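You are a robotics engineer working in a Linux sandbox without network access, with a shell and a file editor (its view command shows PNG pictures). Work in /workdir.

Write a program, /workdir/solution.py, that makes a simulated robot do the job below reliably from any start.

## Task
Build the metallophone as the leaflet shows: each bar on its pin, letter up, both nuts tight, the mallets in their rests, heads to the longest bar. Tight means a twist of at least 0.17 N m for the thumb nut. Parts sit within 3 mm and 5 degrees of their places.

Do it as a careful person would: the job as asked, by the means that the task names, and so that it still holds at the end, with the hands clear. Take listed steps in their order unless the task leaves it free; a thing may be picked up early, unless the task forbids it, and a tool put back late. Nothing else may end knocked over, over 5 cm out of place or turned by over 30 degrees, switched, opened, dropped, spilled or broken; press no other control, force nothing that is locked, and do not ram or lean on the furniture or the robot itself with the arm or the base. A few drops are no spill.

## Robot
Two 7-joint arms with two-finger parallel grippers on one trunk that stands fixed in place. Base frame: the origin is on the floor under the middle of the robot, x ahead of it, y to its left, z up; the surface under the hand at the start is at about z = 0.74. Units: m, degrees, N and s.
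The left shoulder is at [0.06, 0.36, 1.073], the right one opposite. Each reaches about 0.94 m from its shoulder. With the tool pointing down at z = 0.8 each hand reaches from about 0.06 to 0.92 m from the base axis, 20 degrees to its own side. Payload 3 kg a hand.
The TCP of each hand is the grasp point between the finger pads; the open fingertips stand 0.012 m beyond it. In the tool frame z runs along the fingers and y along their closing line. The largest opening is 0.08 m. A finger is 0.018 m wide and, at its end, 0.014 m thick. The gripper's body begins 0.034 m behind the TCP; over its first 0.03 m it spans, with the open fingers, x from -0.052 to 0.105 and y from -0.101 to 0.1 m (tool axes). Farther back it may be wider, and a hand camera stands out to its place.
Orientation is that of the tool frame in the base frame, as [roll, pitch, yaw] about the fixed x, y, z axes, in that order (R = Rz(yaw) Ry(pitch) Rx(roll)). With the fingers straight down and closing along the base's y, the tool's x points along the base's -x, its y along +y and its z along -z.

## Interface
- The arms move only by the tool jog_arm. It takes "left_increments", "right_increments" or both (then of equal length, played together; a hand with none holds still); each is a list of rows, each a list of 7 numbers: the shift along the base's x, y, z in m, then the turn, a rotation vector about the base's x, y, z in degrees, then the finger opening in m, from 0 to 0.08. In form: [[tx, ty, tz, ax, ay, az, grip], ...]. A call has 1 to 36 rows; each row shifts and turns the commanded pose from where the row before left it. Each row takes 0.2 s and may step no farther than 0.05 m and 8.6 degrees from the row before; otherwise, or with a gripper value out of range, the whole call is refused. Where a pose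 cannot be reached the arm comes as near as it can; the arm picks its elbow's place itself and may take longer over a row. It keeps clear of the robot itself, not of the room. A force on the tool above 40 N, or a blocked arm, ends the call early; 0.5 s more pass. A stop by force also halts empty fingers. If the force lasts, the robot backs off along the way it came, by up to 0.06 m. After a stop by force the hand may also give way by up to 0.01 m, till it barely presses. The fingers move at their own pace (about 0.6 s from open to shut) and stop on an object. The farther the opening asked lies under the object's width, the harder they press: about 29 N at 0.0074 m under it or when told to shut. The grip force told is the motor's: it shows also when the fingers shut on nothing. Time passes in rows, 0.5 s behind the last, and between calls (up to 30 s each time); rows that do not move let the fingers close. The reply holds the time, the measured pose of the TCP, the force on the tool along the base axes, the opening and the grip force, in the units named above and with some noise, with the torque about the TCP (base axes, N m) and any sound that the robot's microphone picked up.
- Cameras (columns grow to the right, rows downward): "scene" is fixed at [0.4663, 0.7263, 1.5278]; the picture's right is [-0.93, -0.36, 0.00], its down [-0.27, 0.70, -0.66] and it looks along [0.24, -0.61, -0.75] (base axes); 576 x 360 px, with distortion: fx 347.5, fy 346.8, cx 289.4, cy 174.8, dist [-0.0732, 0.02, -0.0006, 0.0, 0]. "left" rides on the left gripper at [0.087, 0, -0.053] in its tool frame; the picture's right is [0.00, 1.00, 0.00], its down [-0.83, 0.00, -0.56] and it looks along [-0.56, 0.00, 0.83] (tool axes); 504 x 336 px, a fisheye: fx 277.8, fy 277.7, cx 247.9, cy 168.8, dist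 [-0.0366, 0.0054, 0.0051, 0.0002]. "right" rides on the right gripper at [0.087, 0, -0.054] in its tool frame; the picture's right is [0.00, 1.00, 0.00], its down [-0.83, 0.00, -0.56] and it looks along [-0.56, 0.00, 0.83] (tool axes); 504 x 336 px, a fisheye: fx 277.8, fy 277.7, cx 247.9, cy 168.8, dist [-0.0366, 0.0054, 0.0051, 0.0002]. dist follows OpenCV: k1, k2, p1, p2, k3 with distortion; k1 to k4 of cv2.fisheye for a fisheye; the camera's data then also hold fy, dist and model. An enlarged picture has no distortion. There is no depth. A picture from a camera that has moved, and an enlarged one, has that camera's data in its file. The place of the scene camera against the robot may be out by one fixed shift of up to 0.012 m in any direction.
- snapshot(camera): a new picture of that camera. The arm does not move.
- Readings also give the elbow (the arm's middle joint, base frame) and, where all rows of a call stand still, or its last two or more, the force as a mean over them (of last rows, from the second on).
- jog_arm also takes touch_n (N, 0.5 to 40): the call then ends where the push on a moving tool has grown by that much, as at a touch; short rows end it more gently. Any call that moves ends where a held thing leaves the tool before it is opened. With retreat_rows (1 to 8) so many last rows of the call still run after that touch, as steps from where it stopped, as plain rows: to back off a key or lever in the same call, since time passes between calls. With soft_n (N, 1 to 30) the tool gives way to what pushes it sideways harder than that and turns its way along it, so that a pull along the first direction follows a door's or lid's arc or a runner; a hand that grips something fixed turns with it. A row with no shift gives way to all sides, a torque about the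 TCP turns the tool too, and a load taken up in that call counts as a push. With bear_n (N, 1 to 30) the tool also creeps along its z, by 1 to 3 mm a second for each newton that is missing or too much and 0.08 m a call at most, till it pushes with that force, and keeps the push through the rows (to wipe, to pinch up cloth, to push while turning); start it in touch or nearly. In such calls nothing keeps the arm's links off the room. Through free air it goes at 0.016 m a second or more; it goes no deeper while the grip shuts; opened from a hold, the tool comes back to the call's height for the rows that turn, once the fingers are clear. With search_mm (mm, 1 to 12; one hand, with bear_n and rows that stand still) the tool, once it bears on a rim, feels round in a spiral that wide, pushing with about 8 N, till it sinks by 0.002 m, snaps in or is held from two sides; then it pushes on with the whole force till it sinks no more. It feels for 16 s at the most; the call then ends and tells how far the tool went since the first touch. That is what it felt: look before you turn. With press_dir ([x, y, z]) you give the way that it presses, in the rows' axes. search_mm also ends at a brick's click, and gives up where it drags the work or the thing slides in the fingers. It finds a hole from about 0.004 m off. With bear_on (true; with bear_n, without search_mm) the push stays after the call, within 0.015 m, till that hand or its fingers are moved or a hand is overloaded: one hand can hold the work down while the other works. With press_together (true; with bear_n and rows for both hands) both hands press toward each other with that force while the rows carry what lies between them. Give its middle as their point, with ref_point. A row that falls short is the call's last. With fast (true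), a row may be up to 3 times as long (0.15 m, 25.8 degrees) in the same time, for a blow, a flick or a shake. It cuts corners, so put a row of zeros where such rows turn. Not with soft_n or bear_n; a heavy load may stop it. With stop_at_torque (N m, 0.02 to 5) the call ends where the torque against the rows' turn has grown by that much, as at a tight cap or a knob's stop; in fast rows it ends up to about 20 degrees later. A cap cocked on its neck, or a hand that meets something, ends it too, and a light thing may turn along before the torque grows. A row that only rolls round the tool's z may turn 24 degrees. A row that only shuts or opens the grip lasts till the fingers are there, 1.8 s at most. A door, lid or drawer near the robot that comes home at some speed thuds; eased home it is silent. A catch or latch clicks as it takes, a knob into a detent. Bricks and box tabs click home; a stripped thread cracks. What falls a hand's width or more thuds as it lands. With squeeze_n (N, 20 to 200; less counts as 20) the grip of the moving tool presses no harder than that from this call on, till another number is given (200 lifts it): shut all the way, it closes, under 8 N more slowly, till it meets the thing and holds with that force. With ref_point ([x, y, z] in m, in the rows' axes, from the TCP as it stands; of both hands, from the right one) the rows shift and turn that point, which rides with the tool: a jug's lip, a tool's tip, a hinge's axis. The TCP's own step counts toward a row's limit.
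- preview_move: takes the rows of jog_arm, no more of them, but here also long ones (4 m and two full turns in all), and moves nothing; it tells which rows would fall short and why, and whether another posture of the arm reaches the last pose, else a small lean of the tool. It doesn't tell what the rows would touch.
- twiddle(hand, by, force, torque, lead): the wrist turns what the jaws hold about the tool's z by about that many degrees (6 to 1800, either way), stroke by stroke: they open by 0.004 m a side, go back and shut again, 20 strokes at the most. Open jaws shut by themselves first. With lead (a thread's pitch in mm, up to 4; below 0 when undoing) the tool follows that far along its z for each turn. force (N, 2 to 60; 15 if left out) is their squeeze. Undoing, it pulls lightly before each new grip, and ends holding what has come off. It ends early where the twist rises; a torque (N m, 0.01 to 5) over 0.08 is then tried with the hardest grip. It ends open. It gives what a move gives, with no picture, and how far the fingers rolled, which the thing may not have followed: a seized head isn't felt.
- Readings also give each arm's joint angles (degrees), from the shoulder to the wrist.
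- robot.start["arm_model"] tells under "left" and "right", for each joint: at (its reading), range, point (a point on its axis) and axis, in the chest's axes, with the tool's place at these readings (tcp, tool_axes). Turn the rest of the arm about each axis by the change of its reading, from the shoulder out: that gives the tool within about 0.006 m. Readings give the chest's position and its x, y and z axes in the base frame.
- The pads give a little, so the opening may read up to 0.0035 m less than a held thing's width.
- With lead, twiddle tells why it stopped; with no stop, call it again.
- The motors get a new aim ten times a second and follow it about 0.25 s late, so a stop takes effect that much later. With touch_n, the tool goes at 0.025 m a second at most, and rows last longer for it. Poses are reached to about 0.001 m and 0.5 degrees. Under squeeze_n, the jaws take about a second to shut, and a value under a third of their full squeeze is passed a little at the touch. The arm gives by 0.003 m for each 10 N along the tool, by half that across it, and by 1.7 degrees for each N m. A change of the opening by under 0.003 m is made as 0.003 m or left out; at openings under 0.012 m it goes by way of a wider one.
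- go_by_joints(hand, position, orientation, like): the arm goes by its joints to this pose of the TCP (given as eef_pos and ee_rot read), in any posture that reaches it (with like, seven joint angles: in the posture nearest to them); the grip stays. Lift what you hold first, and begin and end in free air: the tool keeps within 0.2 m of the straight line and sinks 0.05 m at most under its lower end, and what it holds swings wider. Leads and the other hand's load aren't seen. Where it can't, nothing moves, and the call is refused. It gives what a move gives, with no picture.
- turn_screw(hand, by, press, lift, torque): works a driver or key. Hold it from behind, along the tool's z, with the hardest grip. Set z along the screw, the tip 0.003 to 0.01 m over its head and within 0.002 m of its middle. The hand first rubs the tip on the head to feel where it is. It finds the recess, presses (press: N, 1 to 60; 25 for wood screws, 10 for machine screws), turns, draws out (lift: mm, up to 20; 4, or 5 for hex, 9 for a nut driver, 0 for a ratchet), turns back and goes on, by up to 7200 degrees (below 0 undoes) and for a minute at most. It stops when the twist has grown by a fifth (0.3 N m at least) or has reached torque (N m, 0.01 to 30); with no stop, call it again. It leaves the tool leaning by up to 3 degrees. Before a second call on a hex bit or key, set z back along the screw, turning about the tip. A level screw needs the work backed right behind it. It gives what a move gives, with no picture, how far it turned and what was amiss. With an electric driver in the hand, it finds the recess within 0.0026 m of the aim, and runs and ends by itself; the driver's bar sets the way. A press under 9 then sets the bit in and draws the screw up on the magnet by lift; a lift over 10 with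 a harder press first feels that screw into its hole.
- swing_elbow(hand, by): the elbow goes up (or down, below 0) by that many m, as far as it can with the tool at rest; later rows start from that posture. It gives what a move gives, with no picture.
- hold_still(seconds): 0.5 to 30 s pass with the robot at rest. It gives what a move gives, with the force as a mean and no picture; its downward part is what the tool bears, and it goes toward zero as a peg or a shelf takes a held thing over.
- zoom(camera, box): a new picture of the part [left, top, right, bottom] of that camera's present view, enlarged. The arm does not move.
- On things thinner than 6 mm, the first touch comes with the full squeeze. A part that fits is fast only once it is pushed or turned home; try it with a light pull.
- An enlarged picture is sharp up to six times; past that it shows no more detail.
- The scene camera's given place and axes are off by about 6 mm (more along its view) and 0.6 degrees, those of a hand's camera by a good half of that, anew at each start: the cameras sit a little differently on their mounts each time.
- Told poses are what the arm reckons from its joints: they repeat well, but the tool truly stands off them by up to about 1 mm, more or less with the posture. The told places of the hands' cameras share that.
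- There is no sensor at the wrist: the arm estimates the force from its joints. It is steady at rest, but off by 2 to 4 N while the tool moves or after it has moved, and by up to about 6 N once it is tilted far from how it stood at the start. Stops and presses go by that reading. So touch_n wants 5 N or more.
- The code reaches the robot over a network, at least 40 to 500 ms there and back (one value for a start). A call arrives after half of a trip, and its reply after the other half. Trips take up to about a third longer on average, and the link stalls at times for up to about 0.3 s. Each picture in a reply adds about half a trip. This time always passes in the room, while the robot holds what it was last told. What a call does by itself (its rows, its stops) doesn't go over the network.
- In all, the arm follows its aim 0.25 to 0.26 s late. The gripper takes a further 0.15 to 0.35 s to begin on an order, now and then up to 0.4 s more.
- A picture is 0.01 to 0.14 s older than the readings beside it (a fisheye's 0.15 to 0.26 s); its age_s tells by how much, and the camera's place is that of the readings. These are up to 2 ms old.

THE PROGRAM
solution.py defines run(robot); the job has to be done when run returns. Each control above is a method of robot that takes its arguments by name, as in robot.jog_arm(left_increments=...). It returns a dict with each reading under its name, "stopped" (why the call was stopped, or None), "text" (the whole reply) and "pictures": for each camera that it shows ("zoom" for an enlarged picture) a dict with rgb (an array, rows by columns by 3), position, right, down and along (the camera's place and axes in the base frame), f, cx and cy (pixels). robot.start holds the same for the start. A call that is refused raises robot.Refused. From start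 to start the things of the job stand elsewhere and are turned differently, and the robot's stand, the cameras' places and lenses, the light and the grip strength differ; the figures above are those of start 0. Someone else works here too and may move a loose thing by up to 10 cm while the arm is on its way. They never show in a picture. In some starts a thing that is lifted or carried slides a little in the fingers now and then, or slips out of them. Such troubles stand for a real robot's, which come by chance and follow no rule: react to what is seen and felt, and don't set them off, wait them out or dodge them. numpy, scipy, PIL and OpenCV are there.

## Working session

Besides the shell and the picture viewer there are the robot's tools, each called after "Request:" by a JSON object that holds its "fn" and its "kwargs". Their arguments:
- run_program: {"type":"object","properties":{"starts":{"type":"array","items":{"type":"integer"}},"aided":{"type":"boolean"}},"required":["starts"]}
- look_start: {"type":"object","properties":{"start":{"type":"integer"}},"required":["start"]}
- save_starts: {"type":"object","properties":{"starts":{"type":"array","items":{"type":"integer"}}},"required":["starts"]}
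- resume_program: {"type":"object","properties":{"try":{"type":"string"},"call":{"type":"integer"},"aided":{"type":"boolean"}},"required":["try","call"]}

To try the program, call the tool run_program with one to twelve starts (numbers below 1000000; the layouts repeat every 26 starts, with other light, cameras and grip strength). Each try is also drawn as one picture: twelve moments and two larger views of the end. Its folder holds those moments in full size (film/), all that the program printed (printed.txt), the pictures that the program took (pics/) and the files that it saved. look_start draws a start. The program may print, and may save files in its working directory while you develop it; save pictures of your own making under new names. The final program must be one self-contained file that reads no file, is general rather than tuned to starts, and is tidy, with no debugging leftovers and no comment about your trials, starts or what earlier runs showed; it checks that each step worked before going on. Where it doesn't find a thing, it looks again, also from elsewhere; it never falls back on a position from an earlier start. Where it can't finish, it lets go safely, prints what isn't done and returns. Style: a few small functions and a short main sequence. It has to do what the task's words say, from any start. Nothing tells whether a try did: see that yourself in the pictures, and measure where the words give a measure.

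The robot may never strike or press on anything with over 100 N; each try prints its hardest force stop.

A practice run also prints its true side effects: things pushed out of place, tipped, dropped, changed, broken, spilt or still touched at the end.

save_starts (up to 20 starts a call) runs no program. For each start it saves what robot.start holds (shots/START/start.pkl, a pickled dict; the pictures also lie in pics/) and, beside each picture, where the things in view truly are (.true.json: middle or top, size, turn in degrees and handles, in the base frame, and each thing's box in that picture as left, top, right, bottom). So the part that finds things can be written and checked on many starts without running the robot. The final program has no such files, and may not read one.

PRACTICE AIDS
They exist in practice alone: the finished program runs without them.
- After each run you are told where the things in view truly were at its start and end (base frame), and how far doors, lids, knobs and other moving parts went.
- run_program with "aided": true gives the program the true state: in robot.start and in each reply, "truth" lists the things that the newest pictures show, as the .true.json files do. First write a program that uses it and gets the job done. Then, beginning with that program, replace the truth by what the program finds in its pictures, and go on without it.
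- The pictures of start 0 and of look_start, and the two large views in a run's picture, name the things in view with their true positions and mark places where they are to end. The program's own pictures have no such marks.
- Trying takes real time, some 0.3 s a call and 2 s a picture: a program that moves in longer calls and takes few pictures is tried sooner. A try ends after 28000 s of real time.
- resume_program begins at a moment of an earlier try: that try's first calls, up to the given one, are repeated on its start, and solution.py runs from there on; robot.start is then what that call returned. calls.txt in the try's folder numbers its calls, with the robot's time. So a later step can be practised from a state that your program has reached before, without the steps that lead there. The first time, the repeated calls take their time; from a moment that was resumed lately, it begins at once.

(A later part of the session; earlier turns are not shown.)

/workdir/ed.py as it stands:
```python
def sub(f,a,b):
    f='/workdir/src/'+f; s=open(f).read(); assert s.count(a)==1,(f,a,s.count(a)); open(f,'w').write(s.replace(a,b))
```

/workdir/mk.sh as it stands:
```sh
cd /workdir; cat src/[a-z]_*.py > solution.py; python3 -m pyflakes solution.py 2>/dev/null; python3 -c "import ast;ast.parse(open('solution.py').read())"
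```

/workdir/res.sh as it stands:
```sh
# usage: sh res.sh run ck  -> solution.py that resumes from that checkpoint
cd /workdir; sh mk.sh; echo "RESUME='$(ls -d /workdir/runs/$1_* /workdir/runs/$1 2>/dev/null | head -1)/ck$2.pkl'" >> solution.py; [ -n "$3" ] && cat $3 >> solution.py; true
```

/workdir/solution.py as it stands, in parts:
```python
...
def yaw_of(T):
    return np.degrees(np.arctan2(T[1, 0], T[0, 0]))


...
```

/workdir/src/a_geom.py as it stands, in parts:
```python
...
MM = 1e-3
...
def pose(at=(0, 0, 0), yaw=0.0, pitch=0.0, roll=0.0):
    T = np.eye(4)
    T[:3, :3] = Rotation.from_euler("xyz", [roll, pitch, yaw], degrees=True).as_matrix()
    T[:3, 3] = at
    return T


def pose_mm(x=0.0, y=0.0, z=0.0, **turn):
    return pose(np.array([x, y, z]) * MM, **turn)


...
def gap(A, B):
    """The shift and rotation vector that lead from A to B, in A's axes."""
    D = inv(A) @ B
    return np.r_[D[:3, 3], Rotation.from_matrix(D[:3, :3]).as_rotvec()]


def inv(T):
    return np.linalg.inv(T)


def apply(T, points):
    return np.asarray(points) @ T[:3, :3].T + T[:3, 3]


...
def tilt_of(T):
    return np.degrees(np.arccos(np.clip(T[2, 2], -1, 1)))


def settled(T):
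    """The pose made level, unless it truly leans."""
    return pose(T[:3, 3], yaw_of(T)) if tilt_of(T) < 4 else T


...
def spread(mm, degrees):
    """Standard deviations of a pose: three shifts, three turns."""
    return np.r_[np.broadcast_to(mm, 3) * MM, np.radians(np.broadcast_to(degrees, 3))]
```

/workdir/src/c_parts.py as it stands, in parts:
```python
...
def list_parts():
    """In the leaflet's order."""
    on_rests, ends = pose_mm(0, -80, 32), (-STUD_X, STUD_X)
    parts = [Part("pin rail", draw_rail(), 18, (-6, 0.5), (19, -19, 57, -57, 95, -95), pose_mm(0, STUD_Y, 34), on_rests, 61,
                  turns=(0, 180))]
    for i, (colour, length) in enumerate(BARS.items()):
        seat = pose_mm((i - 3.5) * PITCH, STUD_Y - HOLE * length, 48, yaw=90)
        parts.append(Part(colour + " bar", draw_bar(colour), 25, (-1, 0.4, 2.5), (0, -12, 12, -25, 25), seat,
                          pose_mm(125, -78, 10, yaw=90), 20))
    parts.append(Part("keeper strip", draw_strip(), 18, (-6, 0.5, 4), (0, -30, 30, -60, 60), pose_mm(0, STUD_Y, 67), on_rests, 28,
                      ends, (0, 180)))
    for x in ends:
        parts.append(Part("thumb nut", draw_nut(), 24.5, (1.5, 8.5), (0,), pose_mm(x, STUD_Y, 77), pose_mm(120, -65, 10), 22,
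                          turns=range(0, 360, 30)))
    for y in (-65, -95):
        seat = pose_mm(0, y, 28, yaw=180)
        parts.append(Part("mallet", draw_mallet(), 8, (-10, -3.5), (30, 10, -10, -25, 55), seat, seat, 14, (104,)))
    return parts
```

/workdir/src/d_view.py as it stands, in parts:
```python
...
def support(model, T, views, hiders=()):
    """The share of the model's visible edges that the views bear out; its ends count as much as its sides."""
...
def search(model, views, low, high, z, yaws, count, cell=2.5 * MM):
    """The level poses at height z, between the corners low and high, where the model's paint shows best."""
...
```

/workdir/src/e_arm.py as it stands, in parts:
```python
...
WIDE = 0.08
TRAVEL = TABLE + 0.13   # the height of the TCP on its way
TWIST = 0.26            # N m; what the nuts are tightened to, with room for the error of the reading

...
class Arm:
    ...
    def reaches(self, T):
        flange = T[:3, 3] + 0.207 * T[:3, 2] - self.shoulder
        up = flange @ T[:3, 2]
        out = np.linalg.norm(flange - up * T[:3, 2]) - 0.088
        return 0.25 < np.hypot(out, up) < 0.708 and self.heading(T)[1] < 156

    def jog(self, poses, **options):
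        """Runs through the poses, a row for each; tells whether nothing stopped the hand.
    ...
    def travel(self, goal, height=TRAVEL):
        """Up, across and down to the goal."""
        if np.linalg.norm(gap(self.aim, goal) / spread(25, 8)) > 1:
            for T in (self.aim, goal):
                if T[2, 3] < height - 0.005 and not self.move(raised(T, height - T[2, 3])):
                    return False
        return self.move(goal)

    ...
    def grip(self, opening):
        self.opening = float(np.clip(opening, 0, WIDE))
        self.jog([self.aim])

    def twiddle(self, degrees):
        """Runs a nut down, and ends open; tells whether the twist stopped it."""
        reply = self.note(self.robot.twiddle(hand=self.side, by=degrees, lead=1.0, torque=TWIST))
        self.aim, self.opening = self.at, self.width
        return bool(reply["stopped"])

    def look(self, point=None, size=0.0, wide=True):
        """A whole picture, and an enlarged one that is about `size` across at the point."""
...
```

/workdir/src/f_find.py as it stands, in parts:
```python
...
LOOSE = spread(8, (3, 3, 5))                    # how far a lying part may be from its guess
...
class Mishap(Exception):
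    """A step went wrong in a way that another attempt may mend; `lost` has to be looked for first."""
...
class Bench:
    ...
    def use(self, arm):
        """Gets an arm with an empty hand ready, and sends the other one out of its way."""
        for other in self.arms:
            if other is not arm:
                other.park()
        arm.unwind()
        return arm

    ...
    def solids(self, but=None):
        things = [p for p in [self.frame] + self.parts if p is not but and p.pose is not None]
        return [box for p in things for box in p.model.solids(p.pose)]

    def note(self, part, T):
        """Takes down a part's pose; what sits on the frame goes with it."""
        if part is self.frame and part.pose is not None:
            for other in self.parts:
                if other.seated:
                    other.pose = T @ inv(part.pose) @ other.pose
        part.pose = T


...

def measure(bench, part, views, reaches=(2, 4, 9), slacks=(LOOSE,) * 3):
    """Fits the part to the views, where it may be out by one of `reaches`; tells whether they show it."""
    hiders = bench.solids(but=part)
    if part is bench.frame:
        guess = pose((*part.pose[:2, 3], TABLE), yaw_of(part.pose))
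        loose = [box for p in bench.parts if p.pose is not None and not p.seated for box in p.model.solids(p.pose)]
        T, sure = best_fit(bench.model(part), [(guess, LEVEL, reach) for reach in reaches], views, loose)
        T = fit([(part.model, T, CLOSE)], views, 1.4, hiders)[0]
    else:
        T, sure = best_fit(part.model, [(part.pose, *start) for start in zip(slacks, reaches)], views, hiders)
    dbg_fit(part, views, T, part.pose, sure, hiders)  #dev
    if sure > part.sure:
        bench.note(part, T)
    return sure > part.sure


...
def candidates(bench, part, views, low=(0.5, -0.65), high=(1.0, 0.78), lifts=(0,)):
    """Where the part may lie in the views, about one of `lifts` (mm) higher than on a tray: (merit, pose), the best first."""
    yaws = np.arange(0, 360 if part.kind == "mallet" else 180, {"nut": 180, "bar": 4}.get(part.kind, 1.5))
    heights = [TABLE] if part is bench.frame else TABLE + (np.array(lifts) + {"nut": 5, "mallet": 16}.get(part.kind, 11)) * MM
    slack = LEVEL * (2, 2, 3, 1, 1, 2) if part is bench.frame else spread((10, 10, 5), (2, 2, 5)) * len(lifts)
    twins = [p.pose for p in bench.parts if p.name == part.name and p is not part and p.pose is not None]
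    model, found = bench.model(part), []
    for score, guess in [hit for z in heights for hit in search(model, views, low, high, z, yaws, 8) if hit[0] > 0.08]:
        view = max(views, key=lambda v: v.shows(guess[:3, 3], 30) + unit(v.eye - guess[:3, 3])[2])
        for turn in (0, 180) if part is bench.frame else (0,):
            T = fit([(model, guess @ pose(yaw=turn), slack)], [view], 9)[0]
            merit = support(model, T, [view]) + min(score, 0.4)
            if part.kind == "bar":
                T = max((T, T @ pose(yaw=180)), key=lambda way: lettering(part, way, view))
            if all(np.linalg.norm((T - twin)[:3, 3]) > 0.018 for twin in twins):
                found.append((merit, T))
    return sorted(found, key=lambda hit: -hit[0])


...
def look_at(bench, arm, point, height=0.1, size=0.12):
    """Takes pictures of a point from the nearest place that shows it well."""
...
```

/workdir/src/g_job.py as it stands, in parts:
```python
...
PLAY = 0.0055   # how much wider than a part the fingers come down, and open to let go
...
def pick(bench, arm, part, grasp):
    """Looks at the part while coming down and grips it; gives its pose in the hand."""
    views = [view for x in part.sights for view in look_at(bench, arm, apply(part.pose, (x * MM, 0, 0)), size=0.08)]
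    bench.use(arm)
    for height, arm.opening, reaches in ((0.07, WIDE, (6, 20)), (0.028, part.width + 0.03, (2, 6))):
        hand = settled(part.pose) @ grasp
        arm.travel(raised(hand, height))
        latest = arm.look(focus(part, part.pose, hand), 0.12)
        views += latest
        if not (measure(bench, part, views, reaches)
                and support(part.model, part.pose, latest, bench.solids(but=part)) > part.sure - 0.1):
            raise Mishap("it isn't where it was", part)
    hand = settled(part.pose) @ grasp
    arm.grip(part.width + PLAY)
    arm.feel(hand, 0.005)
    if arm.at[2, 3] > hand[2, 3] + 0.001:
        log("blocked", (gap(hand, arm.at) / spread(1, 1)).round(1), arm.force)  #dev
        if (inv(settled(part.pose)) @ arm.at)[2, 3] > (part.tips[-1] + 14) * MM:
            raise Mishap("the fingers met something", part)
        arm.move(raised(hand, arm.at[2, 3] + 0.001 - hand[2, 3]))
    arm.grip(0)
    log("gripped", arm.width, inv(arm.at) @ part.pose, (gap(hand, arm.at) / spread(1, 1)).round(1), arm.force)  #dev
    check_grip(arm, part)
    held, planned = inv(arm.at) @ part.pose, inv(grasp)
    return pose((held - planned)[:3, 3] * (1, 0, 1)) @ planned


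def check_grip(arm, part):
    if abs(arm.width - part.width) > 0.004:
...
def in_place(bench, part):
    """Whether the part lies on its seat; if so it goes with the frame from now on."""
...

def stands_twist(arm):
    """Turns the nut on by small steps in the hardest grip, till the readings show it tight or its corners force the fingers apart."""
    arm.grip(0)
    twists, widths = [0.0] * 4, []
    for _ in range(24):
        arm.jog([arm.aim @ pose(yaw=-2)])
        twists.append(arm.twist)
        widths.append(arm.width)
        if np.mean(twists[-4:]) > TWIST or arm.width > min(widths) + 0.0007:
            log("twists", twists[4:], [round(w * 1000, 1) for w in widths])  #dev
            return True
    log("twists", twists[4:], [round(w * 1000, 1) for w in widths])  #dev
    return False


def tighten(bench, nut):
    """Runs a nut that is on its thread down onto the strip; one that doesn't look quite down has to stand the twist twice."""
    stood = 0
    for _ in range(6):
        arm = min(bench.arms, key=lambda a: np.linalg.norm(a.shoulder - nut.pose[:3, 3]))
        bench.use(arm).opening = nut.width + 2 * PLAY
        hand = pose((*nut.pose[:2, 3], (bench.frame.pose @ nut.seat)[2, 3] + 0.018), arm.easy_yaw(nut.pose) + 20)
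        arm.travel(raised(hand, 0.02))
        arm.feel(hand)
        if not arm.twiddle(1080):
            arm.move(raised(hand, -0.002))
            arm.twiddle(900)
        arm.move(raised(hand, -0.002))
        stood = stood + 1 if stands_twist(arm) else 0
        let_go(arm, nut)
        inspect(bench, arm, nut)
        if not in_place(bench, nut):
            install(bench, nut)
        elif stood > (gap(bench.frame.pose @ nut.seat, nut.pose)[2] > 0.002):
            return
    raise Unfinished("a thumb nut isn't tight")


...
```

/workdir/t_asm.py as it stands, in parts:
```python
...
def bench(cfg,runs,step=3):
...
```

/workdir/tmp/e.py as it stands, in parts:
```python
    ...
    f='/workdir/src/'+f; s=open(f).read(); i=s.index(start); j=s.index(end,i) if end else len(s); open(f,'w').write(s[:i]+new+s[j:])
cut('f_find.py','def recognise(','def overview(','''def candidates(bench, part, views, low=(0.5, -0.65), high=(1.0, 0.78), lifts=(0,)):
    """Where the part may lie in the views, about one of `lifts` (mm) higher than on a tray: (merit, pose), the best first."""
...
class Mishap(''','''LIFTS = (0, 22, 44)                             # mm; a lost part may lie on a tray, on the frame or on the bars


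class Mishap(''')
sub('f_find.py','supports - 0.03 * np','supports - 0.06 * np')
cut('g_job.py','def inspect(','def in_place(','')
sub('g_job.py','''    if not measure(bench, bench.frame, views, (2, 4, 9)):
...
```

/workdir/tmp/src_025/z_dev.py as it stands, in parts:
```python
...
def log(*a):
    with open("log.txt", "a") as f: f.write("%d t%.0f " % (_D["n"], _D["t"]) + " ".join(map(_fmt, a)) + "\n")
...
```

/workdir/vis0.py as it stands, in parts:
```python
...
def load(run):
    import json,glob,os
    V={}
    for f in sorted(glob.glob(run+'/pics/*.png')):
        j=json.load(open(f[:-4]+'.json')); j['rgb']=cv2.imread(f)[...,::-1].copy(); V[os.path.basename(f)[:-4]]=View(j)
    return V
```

```bash
cd /workdir && grep -h "twists" runs/027_*/log.txt runs/028_*/log.txt | cut -c1-330 | tail -12; tail -30 runs/028_start5/log.txt | cut -c1-260
```

```text
511 t1247 twists [0.07 -0.02 -0.11 0.06 0.14 0.2 0.15 0.14 0.27 0.28 0.3 0.32] [23.2 23.2 22.8 22.4 22.4 22.4 22.4 22.4 22.4 22.4 22.8 22.8]
561 t1478 twists [0.14 0.09 0.24 0.19 0.08 0.42 0.43] [22.8 22.4 22.4 22.4 22.4 22.4 22.4]
476 t1119 twists [0.34 0.24 0.31 0.3] [22.5 22.5 22.5 22.5]
492 t1156 twists [-0.15 0.04 0.26 0.55 0.4] [22.5 22.5 22.5 22.5 22.5]
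539 t1384 twists [0.37 0.42 0.51] [23.0 23.0 23.0]
571 t1104 twists [-0.1 -0.05 -0.11 0.08 0.07 0.24 0.21 0.23 0.49] [23.9 23.8 23.6 23.2 23.0 22.6 22.6 22.6 22.6]
635 t1333 twists [0.19 0.23 0.19 0.14 0.13 0.04 0.07 0.12 0.07 0.14 -0.08 0.01 0.02 -0.05 0.13 0.16 0.12 0.27 0.17 0.27] [23.9 24.1 24.1 24.3 24.3 24.1 24.1 24.1 23.9 23.9 23.8 23.6 23.2 23.0 22.6 22.6 22.6 23.0 23.2 23.4]
572 t1103 twists [0.1 0.1 0.08 0.05 -0.02 0.02 -0.05 0.03 -0.09 -0.18 -0.14 -0.27 -0.06 -0.07 0.25 0.16 0.14 0.1 0.19 0.25] [24.4 24.4 24.4 24.4 24.1 24.1 24.1 23.8 23.8 23.5 23.2 22.9 22.9 22.9 22.9 22.9 23.2 23.5 23.5 23.8]
626 t1149 open fwd mean -0.151 [-0.28 -0.09 0.04 -0.08 -0.23 -0.12 -0.19 -0.16 -0.1 -0.09 -0.29 -0.21 -0.19 -0.14 -0.12 -0.23 -0.27 -0.2 -0.32 -0.32 -0.21 -0.09 -0.17 -0.08 -0.03 -0.04 -0.19 -0.17 -0.08 -0.04 -0.01 -0.13 -0.2 -0.09 -0.01 -0.25 -0.09 -0.09 -0.1
672 t1185 open back mean -0.14 [-0.1 -0.06 -0.21 -0.16 -0.12 -0.08 -0.06 0.02 -0.05 -0.06 -0.06 -0.22 -0.26 -0.04 -0.05 -0.14 -0.25 -0.18 -0.17 -0.15 -0.23 -0.24 -0.09 -0.11 -0.14 -0.13 -0.1 -0.21 -0.2 -0.17 -0.13 -0.19 -0.25 -0.09 -0.15 -0.1 -0.2 -0.19 -0.16 
675 t1187 grip 19.4 -85.0
737 t1224 shut fwd mean -0.007 [-0.12 0.08 0.09 0.13 0.17 0.15 0.09 0.04 0.01 -0.05 -0.19 -0.04 -0.07 -0.03 0.06 -0.03 -0.1 -0.05 -0.09 -0.01 -0.05 -0.05 -0.11 -0.14 0.0 0.02 0.09 0.17 0.02 0.01 0.0 0.05 -0.01 0.13 0.08 0.02 -0.03 -0.08 -0.07 -0.09 -0.16 0.01 
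737 t1224    w [22.9 22.9 22.9 22.9 23.2 23.5 23.5 23.8 23.8 24.1 24.1 24.1 24.4 24.4 24.4 24.4 24.1 24.1 24.1 23.8 23.5 23.5 23.2 22.9 22.9 22.9 22.9 23.2 23.2 23.5 23.8 23.8 24.1 24.1 24.1 24.4 24.4 24.4 24.4 24.1 24.1 24.1 23.8 23.8 23.5 23.2]
737 t1224    yaw [-85.0 -86.0 -87.0 -87.0 -87.0 -87.0 -87.0 -87.0 -87.0 -88.0 -88.0 -89.0 -89.0 -89.0 -89.0 -89.0]
806 t1263 shut back mean -0.262 [-0.28 -0.49 -0.5 -0.44 -0.43 -0.31 -0.21 -0.2 -0.25 -0.3 -0.33 -0.35 -0.26 -0.28 -0.11 -0.23 -0.34 -0.2 -0.17 0.0 -0.39 -0.52 -0.53 -0.32 -0.23 -0.25 -0.21 -0.29 -0.28 -0.2 -0.16 -0.23 -0.37 -0.24 -0.1 -0.17 -0.26 -0.08 -0.07 -
806 t1263    w [23.5 23.5 23.8 23.8 24.1 24.1 24.1 24.4 24.4 24.4 24.4 24.1 24.1 24.1 23.8 23.8 23.5 23.2 22.9 22.9 22.6 22.9 22.6 22.6 22.6 22.6 22.6 22.9 22.6 22.6 22.9 22.6 22.6 22.6 22.6 22.6 22.6 22.6 22.6 22.6 22.6 22.6 22.6 22.6 22.6 22.6]
806 t1263    yaw [-89.0 -88.0 -88.0 -88.0 -87.0 -87.0 -87.0 -87.0 -87.0 -87.0 -87.0 -85.0 -81.0 -77.0 -73.0 -69.0 -65.0 -61.0 -56.0 -52.0 -48.0 -44.0 -40.0]
875 t1301 shut fwd mean -0.018 [-0.16 -0.13 -0.26 -0.13 -0.14 -0.15 -0.23 -0.03 0.0 -0.05 -0.18 -0.23 -0.11 -0.06 0.1 0.17 0.04 0.13 0.15 0.14 0.12 0.15 0.02 0.2 0.11 0.16 0.03 -0.13 0.01 0.12 -0.02 0.08 0.16 0.21 -0.04 0.0 -0.13 -0.19 -0.11 -0.02 0.03 -0.03 0
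875 t1301    w [22.6 22.6 22.6 22.6 22.6 22.6 22.6 22.6 22.6 22.6 22.6 22.6 22.6 22.6 22.6 22.6 22.6 22.6 22.6 22.6 22.6 22.6 22.6 22.9 22.9 22.9 23.2 23.5 23.8 23.8 24.1 24.1 24.1 24.4 24.4 24.4 24.4 24.4 24.1 24.1 24.1 23.8 23.5 23.2 22.9 22.9]
875 t1301    yaw [-40.0 -44.0 -48.0 -52.0 -56.0 -60.0 -64.0 -67.0 -71.0 -74.0 -78.0 -81.0 -84.0 -84.0 -85.0 -85.0 -85.0 -85.0 -85.0 -85.0 -85.0 -85.0 -85.0]
```

```bash
cd /workdir && cat > tmp/x.py <<'EOF'
from ed import sub
sub('c_parts.py','24.5, (1.5, 8.5)','24.5, (3.2, 8.5)')
sub('f_find.py','''def measure(bench, part, views, reaches=(2, 4, 9), slacks=(LOOSE,) * 3):
    """Fits the part to the views, where it may be out by one of `reaches`; tells whether they show it."""''',
'''def leaning(nut):
    """Starts for the fit of a nut that may lean on a rim, whichever way."""
    middle = pose(apply(nut.pose, (0, 0, 6.5 * MM)))
    return [(middle @ pose(yaw=way, pitch=22) @ pose_mm(z=-6.5), spread(8, (8, 8, 5)), 9) for way in range(0, 360, 45)]


def measure(bench, part, views, reaches=(2, 4, 9), slacks=(LOOSE,) * 3, more=()):
    """Fits the part to the views, where it may be out by one of `reaches`; tells whether they show it."""''')
sub('f_find.py','''[(part.pose, *start) for start in zip(slacks, reaches)], views, hiders)''','''[*((part.pose, *start) for start in zip(slacks, reaches)), *more], views, hiders)''')
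sub('f_find.py','''    for score, guess in [hit for z in heights for hit in search(model, views, low, high, z, yaws, 8) if hit[0] > 0.08]:
''','''    for score, guess in [hit for z in heights for hit in search(model, views, low, high, z, yaws, 8) if hit[0] > 0.08]:
        if guess[2, 3] > heights[0] and not bench.over_frame(guess):
            continue
''')
sub('f_find.py','''    def note(self, part, T):''','''    def over_frame(self, T):
        return self.frame.pose is not None and np.all(np.abs(inv(self.frame.pose) @ T)[:2, 3] < (0.2, 0.125))

    def note(self, part, T):''')
sub('g_job.py','''    views = [view for x in part.sights for view in look_at(bench, arm, apply(part.pose, (x * MM, 0, 0)), size=0.08)]
    bench.use(arm)
''','''    views = [view for x in part.sights for view in look_at(bench, arm, apply(part.pose, (x * MM, 0, 0)), size=0.08)]
    bench.use(arm)
    expected = settled(part.pose)
''')
sub('g_job.py','''        if not (measure(bench, part, views, reaches)
                and support(part.model, part.pose, latest, bench.solids(but=part)) > part.sure - 0.1):
            raise Mishap("it isn't where it was", part)
''','''        if not (measure(bench, part, views, reaches, more=leaning(part) if part.kind == "nut" else ())
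                and support(part.model, part.pose, latest, bench.solids(but=part)) > part.sure - 0.1):
            raise Mishap("it isn't where it was", part)
        if tilt_of(inv(expected) @ part.pose) > 12 or np.linalg.norm(gap(expected, part.pose)[3:]) > 0.25:
            raise Mishap("it lies otherwise than it seemed")
''')
sub('g_job.py','''    arm.grip(0)
    twists, widths = [0.0] * 4, []
    for _ in range(24):
        arm.jog([arm.aim @ pose(yaw=-2)])
        twists.append(arm.twist)
        widths.append(arm.width)
        if np.mean(twists[-4:]) > TWIST or arm.width > min(widths) + 0.0007:
''','''    arm.grip(nut.width + PLAY)
    idle = np.mean([arm.turn(-1) for _ in range(8)])
    arm.grip(0)
    twists, widths = [0.0] * 4, []
    for _ in range(24):
        twists.append(arm.turn(-2) - idle)
        widths.append(arm.width)
        if np.mean(twists[-4:]) > TWIST or arm.width > min(widths) + 0.0007:
            log("idle", round(idle, 2))  #dev
''')
sub('g_job.py','def stands_twist(arm):','def stands_twist(arm, nut):')
sub('g_job.py','if stands_twist(arm) else','if stands_twist(arm, nut) else')
sub('g_job.py','log("twists", twists[4:], [round(w * 1000, 1) for w in widths])  #dev\n            return True','log("twists", np.array(twists[4:]), [round(w * 1000, 1) for w in widths])  #dev\n            return True')
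sub('g_job.py','log("twists", twists[4:], [round(w * 1000, 1) for w in widths])  #dev\n    return False','log("twists NOT", np.array(twists[4:]), [round(w * 1000, 1) for w in widths])  #dev\n    return False')
sub('e_arm.py','''    def twiddle(self, degrees):''','''    def turn(self, degrees):
        """Turns the hand about its own axis; gives the twist that it then reads."""
        self.jog([self.aim @ pose(yaw=degrees)])
        return self.twist

    def twiddle(self, degrees):''')
sub('e_arm.py','TWIST = 0.26 ','TWIST = 0.28 ')
EOF
python3 - < tmp/x.py; grep -n "CHECKPOINT\|=====" runs/027_start5/log.txt | tail -8
```

```text
222:352 t590 ===== white bar
223:352 t590 CHECKPOINT 352
265:405 t688 ===== keeper strip
266:405 t688 CHECKPOINT 405
299:510 t866 ===== thumb nut
300:510 t866 CHECKPOINT 510
336:577 t1107 ===== thumb nut
337:577 t1107 CHECKPOINT 577
```

```bash
cd /workdir && cat > tmp/x.py <<'EOF'
from ed import sub
sub('f_find.py','''    middle = pose(apply(nut.pose, (0, 0, 6.5 * MM)))
    return [(middle @ pose(yaw=way, pitch=22) @ pose_mm(z=-6.5), spread(8, (8, 8, 5)), 9) for way in range(0, 360, 45)]''',
'''    middle = pose(apply(nut.pose, (0, 0, 6.5 * MM)), yaw_of(nut.pose))
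    return [(middle @ pose(yaw=way, pitch=22) @ pose_mm(z=-6.5, yaw=-way), spread(8, (8, 8, 5)), 9) for way in range(0, 360, 45)]''')
sub('g_job.py','''tilt_of(inv(expected) @ part.pose) > 12 or np.linalg.norm(gap(expected, part.pose)[3:]) > 0.25:''','''np.degrees(np.linalg.norm(gap(expected, part.pose)[3:])) > 12:''')
EOF
python3 - < tmp/x.py; sh res.sh 027_start5 577; tail -2 solution.py
```

```text
    _run(robot); log("END real", round(time.time() - _D["t0"]))
RESUME='/workdir/runs/027_start5/ck577.pkl'
```

Request:
{"fn": "resume_program", "kwargs": {"try": "027_start5", "call": 577, "aided": true}}

```text
start 5: the program ran to its end; ended at 1561 s after 209 calls; force stops 0; side effects: none; picture: runs/029_start5/film.png
truly, at the start (base frame, m): metallophone frame middle [0.807, 0.088, 0.784], turned -88.0 degrees; pin rail middle [0.765, 0.438, 0.77], turned 0.0 degrees; keeper strip middle [0.765, -0.278, 0.759], turned 0.0 degrees; red tone bar middle [0.858, -0.167, 0.757], turned -90.0 degrees; orange tone bar middle [0.673, 0.385, 0.757], turned -90.0 degrees; yellow tone bar middle [0.857, 0.327, 0.757], turned -90.0 degrees; green tone bar middle [0.672, -0.225, 0.757], turned -90.0 degrees; teal tone bar middle [0.858, 0.385, 0.757], turned -90.0 degrees; blue tone bar middle [0.672, -0.167, 0.757], turned -90.0 degrees; purple tone bar middle [0.673, 0.327, 0.757], turned -90.0 degrees; white tone bar middle [0.858, -0.225, 0.757], turned -90.0 degrees; mallet middle [0.765, 0.484, 0.758], turned -180.0 degrees; mallet middle [0.765, -0.324, 0.758], turned 180.0 degrees; thumb nut middle [0.595, 0.499, 0.752], turned -57.0 degrees; thumb nut middle [0.562, -0.33, 0.749], turned 12.0 degrees; keeper tray middle [0.765,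 -0.243, 0.749], turned -90.0 degrees
truly, at the end (base frame, m): metallophone frame middle [0.679, 0.078, 0.784], turned -90.0 degrees; pin rail middle [0.752, 0.079, 0.79], turned -90.0 degrees; keeper strip middle [0.752, 0.078, 0.812], turned -90.0 degrees; red tone bar middle [0.709, 0.211, 0.791], turned -90.0 degrees; orange tone bar middle [0.712, 0.174, 0.791], turned -90.0 degrees; yellow tone bar middle [0.715, 0.136, 0.791], turned -90.0 degrees; green tone bar middle [0.716, 0.098, 0.791], turned -91.0 degrees; teal tone bar middle [0.719, 0.06, 0.791], turned -91.0 degrees; blue tone bar middle [0.72, 0.023, 0.791], turned -91.0 degrees; purple tone bar middle [0.723, -0.016, 0.791], turned -89.0 degrees; white tone bar middle [0.723, -0.054, 0.791], turned -90.0 degrees; mallet middle [0.615, 0.078, 0.768], turned -90.0 degrees; mallet middle [0.586, 0.075, 0.768], turned -90.0 degrees; thumb nut middle [0.751, 0.248, 0.823], turned -87.0 degrees; thumb nut middle [0.752, -0.092, 0.823], turned 82.0 degrees; pin rail tray middle [0.765, 0.403, 0.749], turned -90.0 degrees
The metallophone is built.
```

```bash
cd /workdir && cut -c1-240 runs/029_start5/log.txt
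```

```text
581 t1127 STOP twiddle the twist at the wrist rose to the torque asked for
581 t1127 TEXT twiddle fingers rolled: 38.0 / strokes: 2
608 t1149 idle -0.16
608 t1149 twists (0.18 0.1 0.03 -0.07 0.13 -0.13 -0.02 -0.07 -0.23 0.11 0.18 0.17 0.25 0.24 0.26 0.27) [24.4 24.1 24.1 24.1 23.8 23.5 23.5 23.2 22.9 22.9 22.9 22.9 23.2 23.2 23.5 23.8]
613 t1154   fit#152 frame 0.68 [680.7 77.1 739.5|0.0 -0.0 -89.4] d (0.3 0.4 0.1 0 -0 0.1) err (1.7 -1.9 0) tilt 0
613 t1154   fit#153 thumb nut 0.94 [750.7 248.6 816.8|-1.4 0.0 -89.3] d (0.1 -0.5 -0.5 -0.3 0.2 -0) err (-0.1 -0.4 0.3) tilt 0
613 t1154 offset thumb nut (-0.7 -0.06 0.28 -1.41 0.03 0.09)
613 t1154 ===== thumb nut
613 t1154 CHECKPOINT 613
613 t1154 choose thumb nut 1 right [0.0 0.0 15.2|0.0 0.0 -90.0] [754.6 -92.1 816.5|-0.0 -0.0 0.6] [-21.0 16.8 3.7 103.9 -1.0 59.7 -16.8]
618 t1165   fit#154 thumb nut 0.74 [563.7 -329.0 741.9|-4.0 -26.6 0.2] d (5.2 -1.4 -3 -3.9 -26.6 -0.7) err (-1.2 0.4 -1.3) tilt 28
618 t1165 MISHAP thumb nut it lies otherwise than it seemed
619 t1167 choose thumb nut 83 right [0.0 0.0 20.5|0.0 0.0 0.0] [754.6 -92.1 816.5|-0.0 -0.0 0.6] [-15.8 12.4 18.8 137.6 -8.0 30.9 -80.6]
623 t1174   fit#155 thumb nut 0.84 [563.9 -329.2 742.4|-4.4 -26.8 0.2] d (0.3 -0.2 0.3 -0.4 -0.2 0) err (-1.1 0.3 -0.8) tilt 28
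628 t1178   fit#156 thumb nut 0.75 [563.9 -329.5 742.4|-5.1 -26.9 0.2] d (0 -0.3 0 -0.7 -0.1 0) err (-1.1 0.1 -0.8) tilt 28
631 t1184 gripped 0.0235 [0.3 0.1 -20.6|-0.1 -0.0 0.1] (-0.3 -0.1 0.1 0.1 0 -0.1) (2.9 0.7 1.2)
636 t1190   fit#157 thumb nut 0.76 [754.3 -92.2 852.8|-0.0 0.2 0.8] d (0 0.1 -0 -0 0.1 0) err (-1.7 -0.2 -0.7) tilt 1
636 t1190 held [0.3 0.1 -20.6|-0.0 0.1 -0.0]
636 t1190   fit#158 frame 0.63 [682.0 79.2 741.3|-0.0 0.0 -90.3] d (-2 1.4 1.8 -0 0 -1) err (3 0.2 1.8) tilt 0
636 t1190 stud 0.94 (-0.27 -0.71 -0) [752.4 -90.9 818.2|-0.0 0.0 -90.3]
636 t1190 align 2.28 (1.89 -1.26 34.52 -0.03 0.23 1.11)
639 t1194   fit#159 thumb nut 0.8 [752.5 -91.1 840.1|-0.0 0.3 -0.2] d (0 -0 0.1 0 0.2 -0) err (-1.5 -0.1 -0.4) tilt 1
639 t1194 held [0.4 0.1 -20.5|-0.0 0.3 -0.0]
639 t1194   fit#160 frame 0.68 [682.4 79.2 741.9|-0.0 0.0 -90.3] d (0 0.4 0.6 0 -0 0) err (3.4 0.2 2.4) tilt 0
639 t1194 stud 0.96 (-0.39 -0.88 -0) [752.6 -90.8 818.9|-0.0 0.0 -90.3]
639 t1194 align 0.37 (-0.15 -0.34 21.21 -0.01 0.31 0.1)
640 t1198 STOP jog_arm stopped in row 8 (right hand): the force on the tool changed by as much as was asked; the 
642 t1198   fit#161 thumb nut 0.72 [753.4 -90.5 829.2|0.1 2.2 -0.2] d (0.3 0.1 0.8 -0 2.3 -0) err (-0.3 -0.6 0.7) tilt 2
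642 t1198 held [0.7 0.1 -19.7|-0.0 2.6 -0.0]
642 t1198 lowered 5.8 (0.82 0.26 10.29 0.05 2.23 0.11) (3 -0.6 2)
645 t1201   fit#162 thumb nut 0.78 [753.6 -90.7 852.9|0.1 2.3 -0.2] d (0 -0.2 -0.3 0 0 -0) err (-0.2 0.3 0.4) tilt 2
645 t1201 held [0.7 -0.0 -20.0|-0.0 2.7 -0.0]
645 t1201   fit#163 frame 0.67 [682.0 79.2 741.8|-0.0 0.0 -90.2] d (0 -0.4 -0.1 -0 0 0.1) err (3 0.2 2.3) tilt 0
645 t1201 stud 0.93 (0.04 -0.35 0) [752.9 -91.2 818.8|-0.0 0.0 -90.2]
645 t1201 align 0.78 (0.62 0.47 34.17 0.08 2.28 0.04)
648 t1205   fit#164 thumb nut 0.77 [752.8 -90.7 841.0|-0.1 0.2 -0.2] d (0 0.1 0.5 -0 0 0) err (-0.2 0.3 0.5) tilt 1
648 t1205 held [0.7 0.0 -19.5|-0.0 2.7 -0.0]
648 t1205   fit#165 frame 0.65 [682.0 79.2 742.1|-0.0 0.0 -90.3] d (-0 -0 0.3 -0 -0 -0.1) err (3 0.2 2.6) tilt 0
648 t1205 stud 0.87 (-0.18 -0.22 0) [752.9 -91.0 819.1|-0.0 0.0 -90.3]
648 t1205 align 0.31 (-0.09 0.3 21.99 -0.14 0.21 0.1)
651 t1212   fit#166 thumb nut 0.54 [749.2 -90.8 826.1|-0.1 -0.9 -0.3] d (-4.9 -0.3 -2.8 -0.2 -0.4 0) err (-4.9 0.2 -2.4) tilt 5
651 t1212 held [-4.3 -0.2 -22.1|-0.2 2.3 -0.0]
651 t1212 lowered 5.8 (-3.69 0.19 7.03 -0.11 -0.93 0.01) (2 -0.2 6.8)
652 t1264 TEXT twiddle fingers rolled: 900.0 / strokes: 6
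657 t1268   fit#167 frame 0.7 [679.8 79.5 739.6|-0.0 -0.0 -90.2] d (-0.3 -2.2 -2.5 0 -0 0.1) err (0.8 1.5 0.1) tilt 0
657 t1268   fit#168 thumb nut 0.68 [752.0 -90.6 820.4|0.1 -0.7 -0.3] d (-1.1 0.6 1.3 0.1 -0.7 0) err (-0.1 0.4 -1.1) tilt 0
657 t1268 offset thumb nut (-0.11 0.74 3.82 0.7 0.12 -0.12)
661 t1341 TEXT twiddle fingers rolled: 1080.0 / strokes: 7
663 t1384 STOP twiddle the twist at the wrist rose to the torque asked for
663 t1384 TEXT twiddle fingers rolled: 480.0 / strokes: 5
687 t1406 idle -0.11
687 t1406 twists (-0.04 0.12 0.01 -0.01 0.07 -0.02 0.11 -0.07 0.13 0.42 0.23 0.22 0.29) [24.1 24.1 23.8 23.8 23.5 23.5 23.2 22.9 22.9 22.9 22.9 23.2 23.2]
692 t1410   fit#169 frame 0.63 [680.4 79.2 740.6|0.0 0.0 -90.5] d (0.3 0.6 1.1 0 0 -0.3) err (1.4 1.2 1.1) tilt 0
692 t1410   fit#170 thumb nut 0.83 [750.8 -91.4 817.6|0.4 0.2 -90.6] d (0.1 -0.9 -3.8 -0.3 0 -0) err (-1.2 0.6 1.1) tilt 0
692 t1410 offset thumb nut (-0.02 -0.1 0 0.37 0.17 -0.11)
692 t1410 ===== mallet
692 t1410 CHECKPOINT 692
692 t1410 choose mallet 28 left [10.0 0.0 2.0|0.0 0.0 0.0] [615.4 79.8 768.6|-0.0 -0.0 89.5] [-16.0 16.5 -1.7 104.3 0.6 59.2 -18.1]
700 t1430   fit#171 mallet 0.76 [765.2 483.5 757.7|0.0 -0.5 0.2] d (-0.4 -0.2 1.3 0 0.1 -0.3) err (0.2 -0.5 -0.3) tilt 9
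705 t1435   fit#172 mallet 0.79 [765.3 483.6 757.7|0.0 -0.5 0.3] d (0.2 0.2 0 0 0 0.1) err (0.3 -0.4 -0.3) tilt 9
708 t1441 gripped 0.007 [-10.3 0.1 -1.9|0.3 -0.4 0.2] (0.3 -0.1 -0.1 -0.3 -0.1 -0.2) (1 1.9 1.2)
714 t1449   fit#173 mallet 0.97 [615.1 80.2 796.4|-0.1 0.1 89.6] d (0 -0.2 -0.3 0 -0 0.2) err (0.1 0.2 -0.6) tilt 10
714 t1449 held [-10.3 -0.2 -2.2|-0.0 -0.0 0.2]
714 t1449   fit#174 frame 0.61 [681.2 78.9 740.1|-0.0 -0.0 -89.2] d (0.4 0.8 -0.6 -0 -0 1.3) err (2.2 0.9 0.6) tilt 0
714 t1449 align 3.19 (2.3 1.11 28.35 -0.1 0.07 -1.26)
717 t1453   fit#175 mallet 0.97 [616.5 77.3 781.8|-0.2 0.1 91.1] d (0 -0.2 -0.3 0 -0 0.2) err (0.5 0.3 -1.2) tilt 10
717 t1453 held [-10.3 -0.3 -2.5|-0.0 -0.1 0.3]
717 t1453   fit#176 frame 0.64 [681.6 79.5 740.0|0.0 0.0 -88.9] d (-0.7 0.4 -0.1 0 0 0.3) err (2.6 1.5 0.5) tilt 0
717 t1453 align 0.99 (-0.97 0.18 13.81 -0.2 0.14 0.02)
721 t1457   fit#177 mallet 0.96 [616.1 78.5 782.6|-0.1 0.1 91.2] d (-0 0.1 0.2 0 -0 0.2) err (0.1 0.5 -0.4) tilt 10
721 t1457 held [-10.3 -0.2 -2.3|-0.0 -0.1 0.5]
721 t1457   fit#178 frame 0.6 [681.6 79.1 739.9|-0.0 0.0 -89.1] d (0.5 -0 -0.1 -0 0 -0.2) err (2.6 1.1 0.4) tilt 0
721 t1457 align 1.06 (0.53 0.54 14.67 -0.1 0.11 0.26)
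725 t1461   fit#179 mallet 0.97 [617.0 78.7 781.9|0.4 0.1 91.2] d (-0 0.1 0.2 0 -0 0) err (-0 0.7 -1.1) tilt 9
725 t1461 held [-10.3 -0.1 -2.2|-0.0 -0.1 0.5]
725 t1461   fit#180 frame 0.58 [682.1 80.1 739.3|-0.0 0.0 -88.3] d (-1.1 0.5 -0.7 0 -0 0.7) err (3.1 2.1 -0.2) tilt 0
725 t1461 align 0.72 (0.46 0.15 14.61 0.4 0.1 -0.46)
728 t1465   fit#181 mallet 0.97 [617.5 78.1 771.8|0.4 -0.2 91.5] d (-0 -0.1 -0.2 0 0 -0.2) err (0.5 0.1 -1.2) tilt 9
728 t1465 held [-10.3 -0.3 -2.4|-0.0 -0.1 0.3]
728 t1465 lowered 4.0 (-0.13 -0.34 4.54 0.4 -0.16 -0.13) (-0.4 0.8 2.9)
737 t1473   fit#182 frame 0.59 [680.8 78.5 739.1|-0.0 -0.0 -89.3] d (1.6 -1.4 -0.1 -0 -0 -1) err (1.8 0.5 -0.4) tilt 0
737 t1473   fit#183 mallet 0.65 [615.8 77.5 767.2|0.0 -0.1 90.5] d (-0.7 1.4 -0.1 -0 -0.1 -1.2) err (0.8 -0.5 -0.8) tilt 9
737 t1473 offset mallet (-0.3 -0 0.04 -0 -0.14 -0.2)
737 t1473 ===== mallet
737 t1473 CHECKPOINT 737
737 t1473 choose mallet 86 right [10.0 0.0 2.0|0.0 0.0 180.0] [585.8 77.4 767.1|0.0 0.0 90.7] [-13.5 16.6 -4.4 104.1 1.6 59.4 -18.4]
745 t1490   fit#184 mallet 0.71 [765.5 -323.0 756.1|0.0 -0.7 -0.5] d (1.3 2.2 -0.5 -0 0.2 -0) err (0.5 1 -1.9) tilt 9
750 t1496   fit#185 mallet 0.78 [765.7 -323.0 756.0|0.0 -0.7 -0.5] d (0.3 0 -0.2 -0 0 -0) err (0.7 1 -2) tilt 9
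753 t1502 gripped 0.007 [10.1 -0.3 -1.7|0.0 -0.8 179.9] (-0.1 0.3 -0.4 0 -0.1 0.1) (2.4 1.5 0.6)
759 t1510   fit#186 mallet 0.91 [584.3 77.7 796.5|-0.1 0.3 90.0] d (0 1 0.8 0 0.1 -0.4) err (-1.7 0.7 -1.5) tilt 11
759 t1510 held [10.0 -1.0 -0.9|-0.0 0.1 179.6]
759 t1510   fit#187 frame 0.6 [678.7 76.0 742.0|-0.0 0.0 -90.4] d (2.5 -2.1 2.9 0 0 -1.1) err (-0.3 -2 2.5) tilt 0
759 t1510 align 1.43 (1.07 -0.58 26.44 -0.1 0.34 0.41)
762 t1513   fit#188 mallet 0.99 [584.1 76.7 784.4|0.0 -0.2 89.4] d (0 0.1 0.1 0 0 -0.1) err (-0.9 0.7 -1.6) tilt 11
762 t1513 held [10.0 -1.1 -0.8|-0.0 0.1 179.5]
762 t1513   fit#189 frame 0.68 [678.4 76.0 742.2|0.0 0.0 -90.3] d (-0 -0.4 0.2 0 -0 0.1) err (-0.6 -2 2.7) tilt 0
762 t1513 align 1.06 (0.08 -0.73 14.21 0 -0.15 -0.22)
766 t1517   fit#190 mallet 0.8 [583.2 76.6 784.1|0.0 -0.2 89.5] d (0 -0.3 -0.1 0 -0 0.1) err (-0.8 0.6 -1.9) tilt 11
766 t1517 held [10.0 -0.8 -0.8|-0.0 0.1 179.6]
766 t1517   fit#191 frame 0.62 [678.8 75.9 742.2|0.0 0.0 -90.4] d (0.2 0.5 -0 -0 -0 -0.1) err (-0.2 -2.1 2.7) tilt 0
766 t1517 align 0.67 (-0.04 0.65 13.93 0 -0.18 -0.02)
769 t1520   fit#192 mallet 0.92 [583.4 76.3 774.3|0.0 -0.2 89.6] d (0 -0.1 -0.1 0 -0 0) err (-1.6 0.3 -1.7) tilt 11
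769 t1520 held [10.0 -0.7 -0.9|-0.0 0.1 179.7]
769 t1520 lowered 4.0 (-0.33 0.38 4.17 0 -0.18 -0.02) (1.1 -0.5 0.9)
778 t1529   fit#193 frame 0.6 [679.4 77.3 741.0|0.0 0.0 -90.1] d (-1.5 0.6 -1.2 0 0 0.4) err (0.4 -0.7 1.5) tilt 0
778 t1529   fit#194 mallet 0.87 [584.9 76.5 767.7|0.0 0.6 89.8] d (-0.1 -1.1 -2.5 -0 0.6 0.2) err (-1.1 1.5 -0.3) tilt 9
778 t1529 offset mallet (-0.94 -0.51 -1.29 0.01 0.66 -0.17)
785 t1548   fit#195 frame 0.59 [681.4 78.4 739.9|0.0 -0.0 -89.3] d (-1.1 2 -1.1 0 -0 0.7) err (2.4 0.5 0.4) tilt 0
785 t1548   fit#196 mallet 0.73 [616.6 77.6 767.5|-0.0 0.7 90.4] d (0.2 -0.1 -0.5 0 0.8 -0.1) err (1.6 -0.4 -0.5) tilt 9
785 t1548 offset mallet (-0.07 -0.15 -0.44 0.01 0.68 -0.33)
786 t1561 END real 289
```

```bash
cd /workdir && tail -3 runs/029_start5/calls.txt | cut -c1-200; cat refit.py show.py; python3 - <<'EOF'
import pickle
d=pickle.load(open('/workdir/runs/029_start5/fit196.pkl','rb'))
for t in d['truth']: print({k:v for k,v in t.items() if k!='box'})
EOF
```

```text
784 1548.0 s snapshot
785 1548.1 s zoom
786 1561.2 s jog_arm
from dev import *
import dev
def load_fit(run,k):
    d=pickle.load(open(sorted(glob.glob(f'/workdir/runs/{run}_*')+glob.glob(f'/workdir/runs/{run}'))[0]+'/fit%03d.pkl'%k,'rb')); V=[]
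    for lens,mount,cast,hand in d['views']:
        c=Camera(); c.mount,c.cast=mount,cast
        V.append(View({**lens,'rgb':cv2.imdecode(lens['rgb'],1)},c,hand))
    d['views']=V; d['part']=[p for p in list_parts()+[Part('frame',draw_frame(),14,(22,),(0,))] if p.name==d['name']][0]
    return d
def overlay(v,model,T,hiders=(),gain=1.0):
    im=np.clip(v.lens['rgb'][...,::-1]*gain,0,255).astype(np.uint8).copy()
    pl,out,off,cl,px=find_edges(v,model,T,0.0015,hiders)
    for p,o,c,x in zip(v.pixels(pl),off,cl,px):
        cv2.circle(im,tuple(int(q) for q in np.round(p*16)),10,(0,255,0) if abs(o)<2.5e-4+.6*x and c>.3 else (255,0,255) if c>.3 else (0,200,255),-1,cv2.LINE_AA,4)
    return cv2.copyMakeBorder(im,0,max(0,504-im.shape[0]),0,max(0,504-im.shape[1]),0)[:504,:504]
def sheet(ims,n=3):
    ims=list(ims)
    while len(ims)%n and len(ims)>n: ims.append(ims[0]*0)
    cv2.imwrite('/workdir/tmp/m.png',np.vstack([np.hstack(ims[i:i+n]) for i in range(0,len(ims),n)]))
if __name__=='__main__':
    d=load_fit(sys.argv[1],int(sys.argv[2])); print([round(support(d['part'].model,d['T'],[v],d['hiders']),2) for v in d['views']])
    sheet(overlay(v,d['part'].model,d['T'],d['hiders'],1.3) for v in d['views'][-6:])
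import sys,glob,cv2,numpy as np
d=sorted(glob.glob(f'/workdir/runs/{sys.argv[1]}_*')+glob.glob(f'/workdir/runs/{sys.argv[1]}'))[0]; ims=[]
for k in sys.argv[2:]:
    im=cv2.imread(f'{d}/fit{int(k.rstrip("wz")):03d}.jpg')
    im=im[:,-504:] if k.endswith('z') else im[:,:504] if k.endswith('w') else im
    cv2.putText(im:=im.copy(),k,(4,495),0,0.7,(255,255,0),2); ims+= [im[:,i:i+504] for i in range(0,im.shape[1],504)]
while len(ims)%3 and len(ims)>3: ims.append(ims[0]*0)
cv2.imwrite('/workdir/tmp/m.png',np.vstack([np.hstack(ims[i:i+3]) for i in range(0,len(ims),3)]))
{'name': 'metallophone frame', 'centre': [0.679, 0.078, 0.784], 'size': [0.37, 0.22, 0.089], 'yaw': -90.0, 'tilt': 0, 'foot_top_z': [0.74, 0.829]}
{'name': 'pin rail', 'centre': [0.752, 0.079, 0.79], 'size': [0.368, 0.018, 0.033], 'yaw': -90.0, 'tilt': 0, 'foot_top_z': [0.774, 0.807]}
{'name': 'keeper strip', 'centre': [0.752, 0.078, 0.812], 'size': [0.368, 0.018, 0.01], 'yaw': -90.0, 'tilt': 0, 'foot_top_z': [0.807, 0.817]}
{'name': 'red tone bar', 'centre': [0.709, 0.211, 0.791], 'size': [0.025, 0.15, 0.006], 'yaw': -90.0, 'tilt': 0, 'foot_top_z': [0.788, 0.794]}
{'name': 'orange tone bar', 'centre': [0.712, 0.174, 0.791], 'size': [0.025, 0.142, 0.006], 'yaw': -90.0, 'tilt': 0, 'foot_top_z': [0.788, 0.794]}
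{'name': 'yellow tone bar', 'centre': [0.715, 0.136, 0.791], 'size': [0.025, 0.134, 0.006], 'yaw': -90.0, 'tilt': 0, 'foot_top_z': [0.788, 0.794]}
{'name': 'green tone bar', 'centre': [0.716, 0.098, 0.791], 'size': [0.025, 0.13, 0.006], 'yaw': -91.0, 'tilt': 0, 'foot_top_z': [0.788, 0.794]}
{'name': 'teal tone bar', 'centre': [0.719, 0.06, 0.791], 'size': [0.025, 0.123, 0.006], 'yaw': -91.0, 'tilt': 0, 'foot_top_z': [0.788, 0.794]}
{'name': 'blue tone bar', 'centre': [0.72, 0.023, 0.791], 'size': [0.025, 0.116, 0.006], 'yaw': -91.0, 'tilt': 0, 'foot_top_z': [0.788, 0.794]}
{'name': 'purple tone bar', 'centre': [0.723, -0.016, 0.791], 'size': [0.025, 0.109, 0.006], 'yaw': -89.0, 'tilt': 0, 'foot_top_z': [0.788, 0.794]}
{'name': 'white tone bar', 'centre': [0.723, -0.054, 0.791], 'size': [0.025, 0.106, 0.006], 'yaw': -90.0, 'tilt': 0, 'foot_top_z': [0.788, 0.794]}
{'name': 'mallet', 'centre': [0.615, 0.078, 0.768], 'size': [0.23, 0.022, 0.022], 'yaw': -90.0, 'tilt': 9, 'foot_top_z': [0.755, 0.781]}
{'name': 'mallet', 'centre': [0.586, 0.075, 0.768], 'size': [0.23, 0.022, 0.022], 'yaw': -90.0, 'tilt': 9, 'foot_top_z': [0.755, 0.781]}
{'name': 'thumb nut', 'centre': [0.751, 0.248, 0.823], 'size': [0.025, 0.025, 0.013], 'yaw': -87.0, 'tilt': 0, 'foot_top_z': [0.817, 0.83]}
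{'name': 'thumb nut', 'centre': [0.752, -0.092, 0.823], 'size': [0.025, 0.025, 0.013], 'yaw': 82.0, 'tilt': 0, 'foot_top_z': [0.817, 0.83]}
{'name': 'pin rail tray', 'centre': [0.765, 0.403, 0.749], 'size': [0.215, 0.385, 0.018], 'yaw': -90.0, 'tilt': 0, 'foot_top_z': [0.74, 0.758]}
```

```bash
cd /workdir && cat > tmp/exp_m.py <<'EOF'

_ch = clear_hands
def clear_hands(bench):
    for arm in bench.arms:
        bench.use(arm).opening = WIDE
        for yaw in (180, 90, 0, 270):
            for x in (-104, 0):
                point = apply(bench.frame.pose, np.array([x, -80, 28]) * MM)
                T = pose((*point[:2], TRAVEL), yaw)
                if not arm.reaches(T): log("no reach", arm.side, yaw, x); continue
                arm.travel(T)
                views = arm.look(point, 0.12)
                log("VIEW", arm.side, yaw, x)
                measure(bench, bench.frame, views)
                for m in bench.mallets:
                    measure(bench, m, views); in_place(bench, m)
    _ch(bench)
EOF
sh res.sh 029_start5 737 tmp/exp_m.py
```

```text
(no output)
```

Request:
{"fn": "resume_program", "kwargs": {"try": "029_start5", "call": 737, "aided": true}}

```text
start 5: the program ran to its end; ended at 1738 s after 128 calls; force stops 0; side effects: none; picture: runs/030_start5/film.png
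truly, at the start (base frame, m): metallophone frame middle [0.807, 0.088, 0.784], turned -88.0 degrees; pin rail middle [0.765, 0.438, 0.77], turned 0.0 degrees; keeper strip middle [0.765, -0.278, 0.759], turned 0.0 degrees; red tone bar middle [0.858, -0.167, 0.757], turned -90.0 degrees; orange tone bar middle [0.673, 0.385, 0.757], turned -90.0 degrees; yellow tone bar middle [0.857, 0.327, 0.757], turned -90.0 degrees; green tone bar middle [0.672, -0.225, 0.757], turned -90.0 degrees; teal tone bar middle [0.858, 0.385, 0.757], turned -90.0 degrees; blue tone bar middle [0.672, -0.167, 0.757], turned -90.0 degrees; purple tone bar middle [0.673, 0.327, 0.757], turned -90.0 degrees; white tone bar middle [0.858, -0.225, 0.757], turned -90.0 degrees; mallet middle [0.765, 0.484, 0.758], turned -180.0 degrees; mallet middle [0.765, -0.324, 0.758], turned 180.0 degrees; thumb nut middle [0.595, 0.499, 0.752], turned -57.0 degrees; thumb nut middle [0.562, -0.33, 0.749], turned 12.0 degrees; keeper tray middle [0.765, -0.243, 0.749], turned -90.0 degrees
truly, at the end (base frame, m): metallophone frame middle [0.679, 0.078, 0.784], turned -90.0 degrees; pin rail middle [0.752, 0.079, 0.79], turned -90.0 degrees; keeper strip middle [0.752, 0.078, 0.812], turned -90.0 degrees; red tone bar middle [0.709, 0.211, 0.791], turned -90.0 degrees; orange tone bar middle [0.712, 0.174, 0.791], turned -90.0 degrees; yellow tone bar middle [0.715, 0.136, 0.791], turned -90.0 degrees; green tone bar middle [0.716, 0.098, 0.791], turned -91.0 degrees; teal tone bar middle [0.719, 0.06, 0.791], turned -91.0 degrees; blue tone bar middle [0.72, 0.023, 0.791], turned -91.0 degrees; purple tone bar middle [0.723, -0.016, 0.791], turned -89.0 degrees; white tone bar middle [0.723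, -0.054, 0.791], turned -90.0 degrees; mallet middle [0.615, 0.078, 0.768], turned -90.0 degrees; mallet middle [0.586, 0.078, 0.768], turned -89.0 degrees; thumb nut middle [0.751, 0.248, 0.823], turned -87.0 degrees; thumb nut middle [0.752, -0.092, 0.823], turned 82.0 degrees; pin rail tray middle [0.765, 0.403, 0.749], turned -90.0 degrees
The metallophone is built.
```

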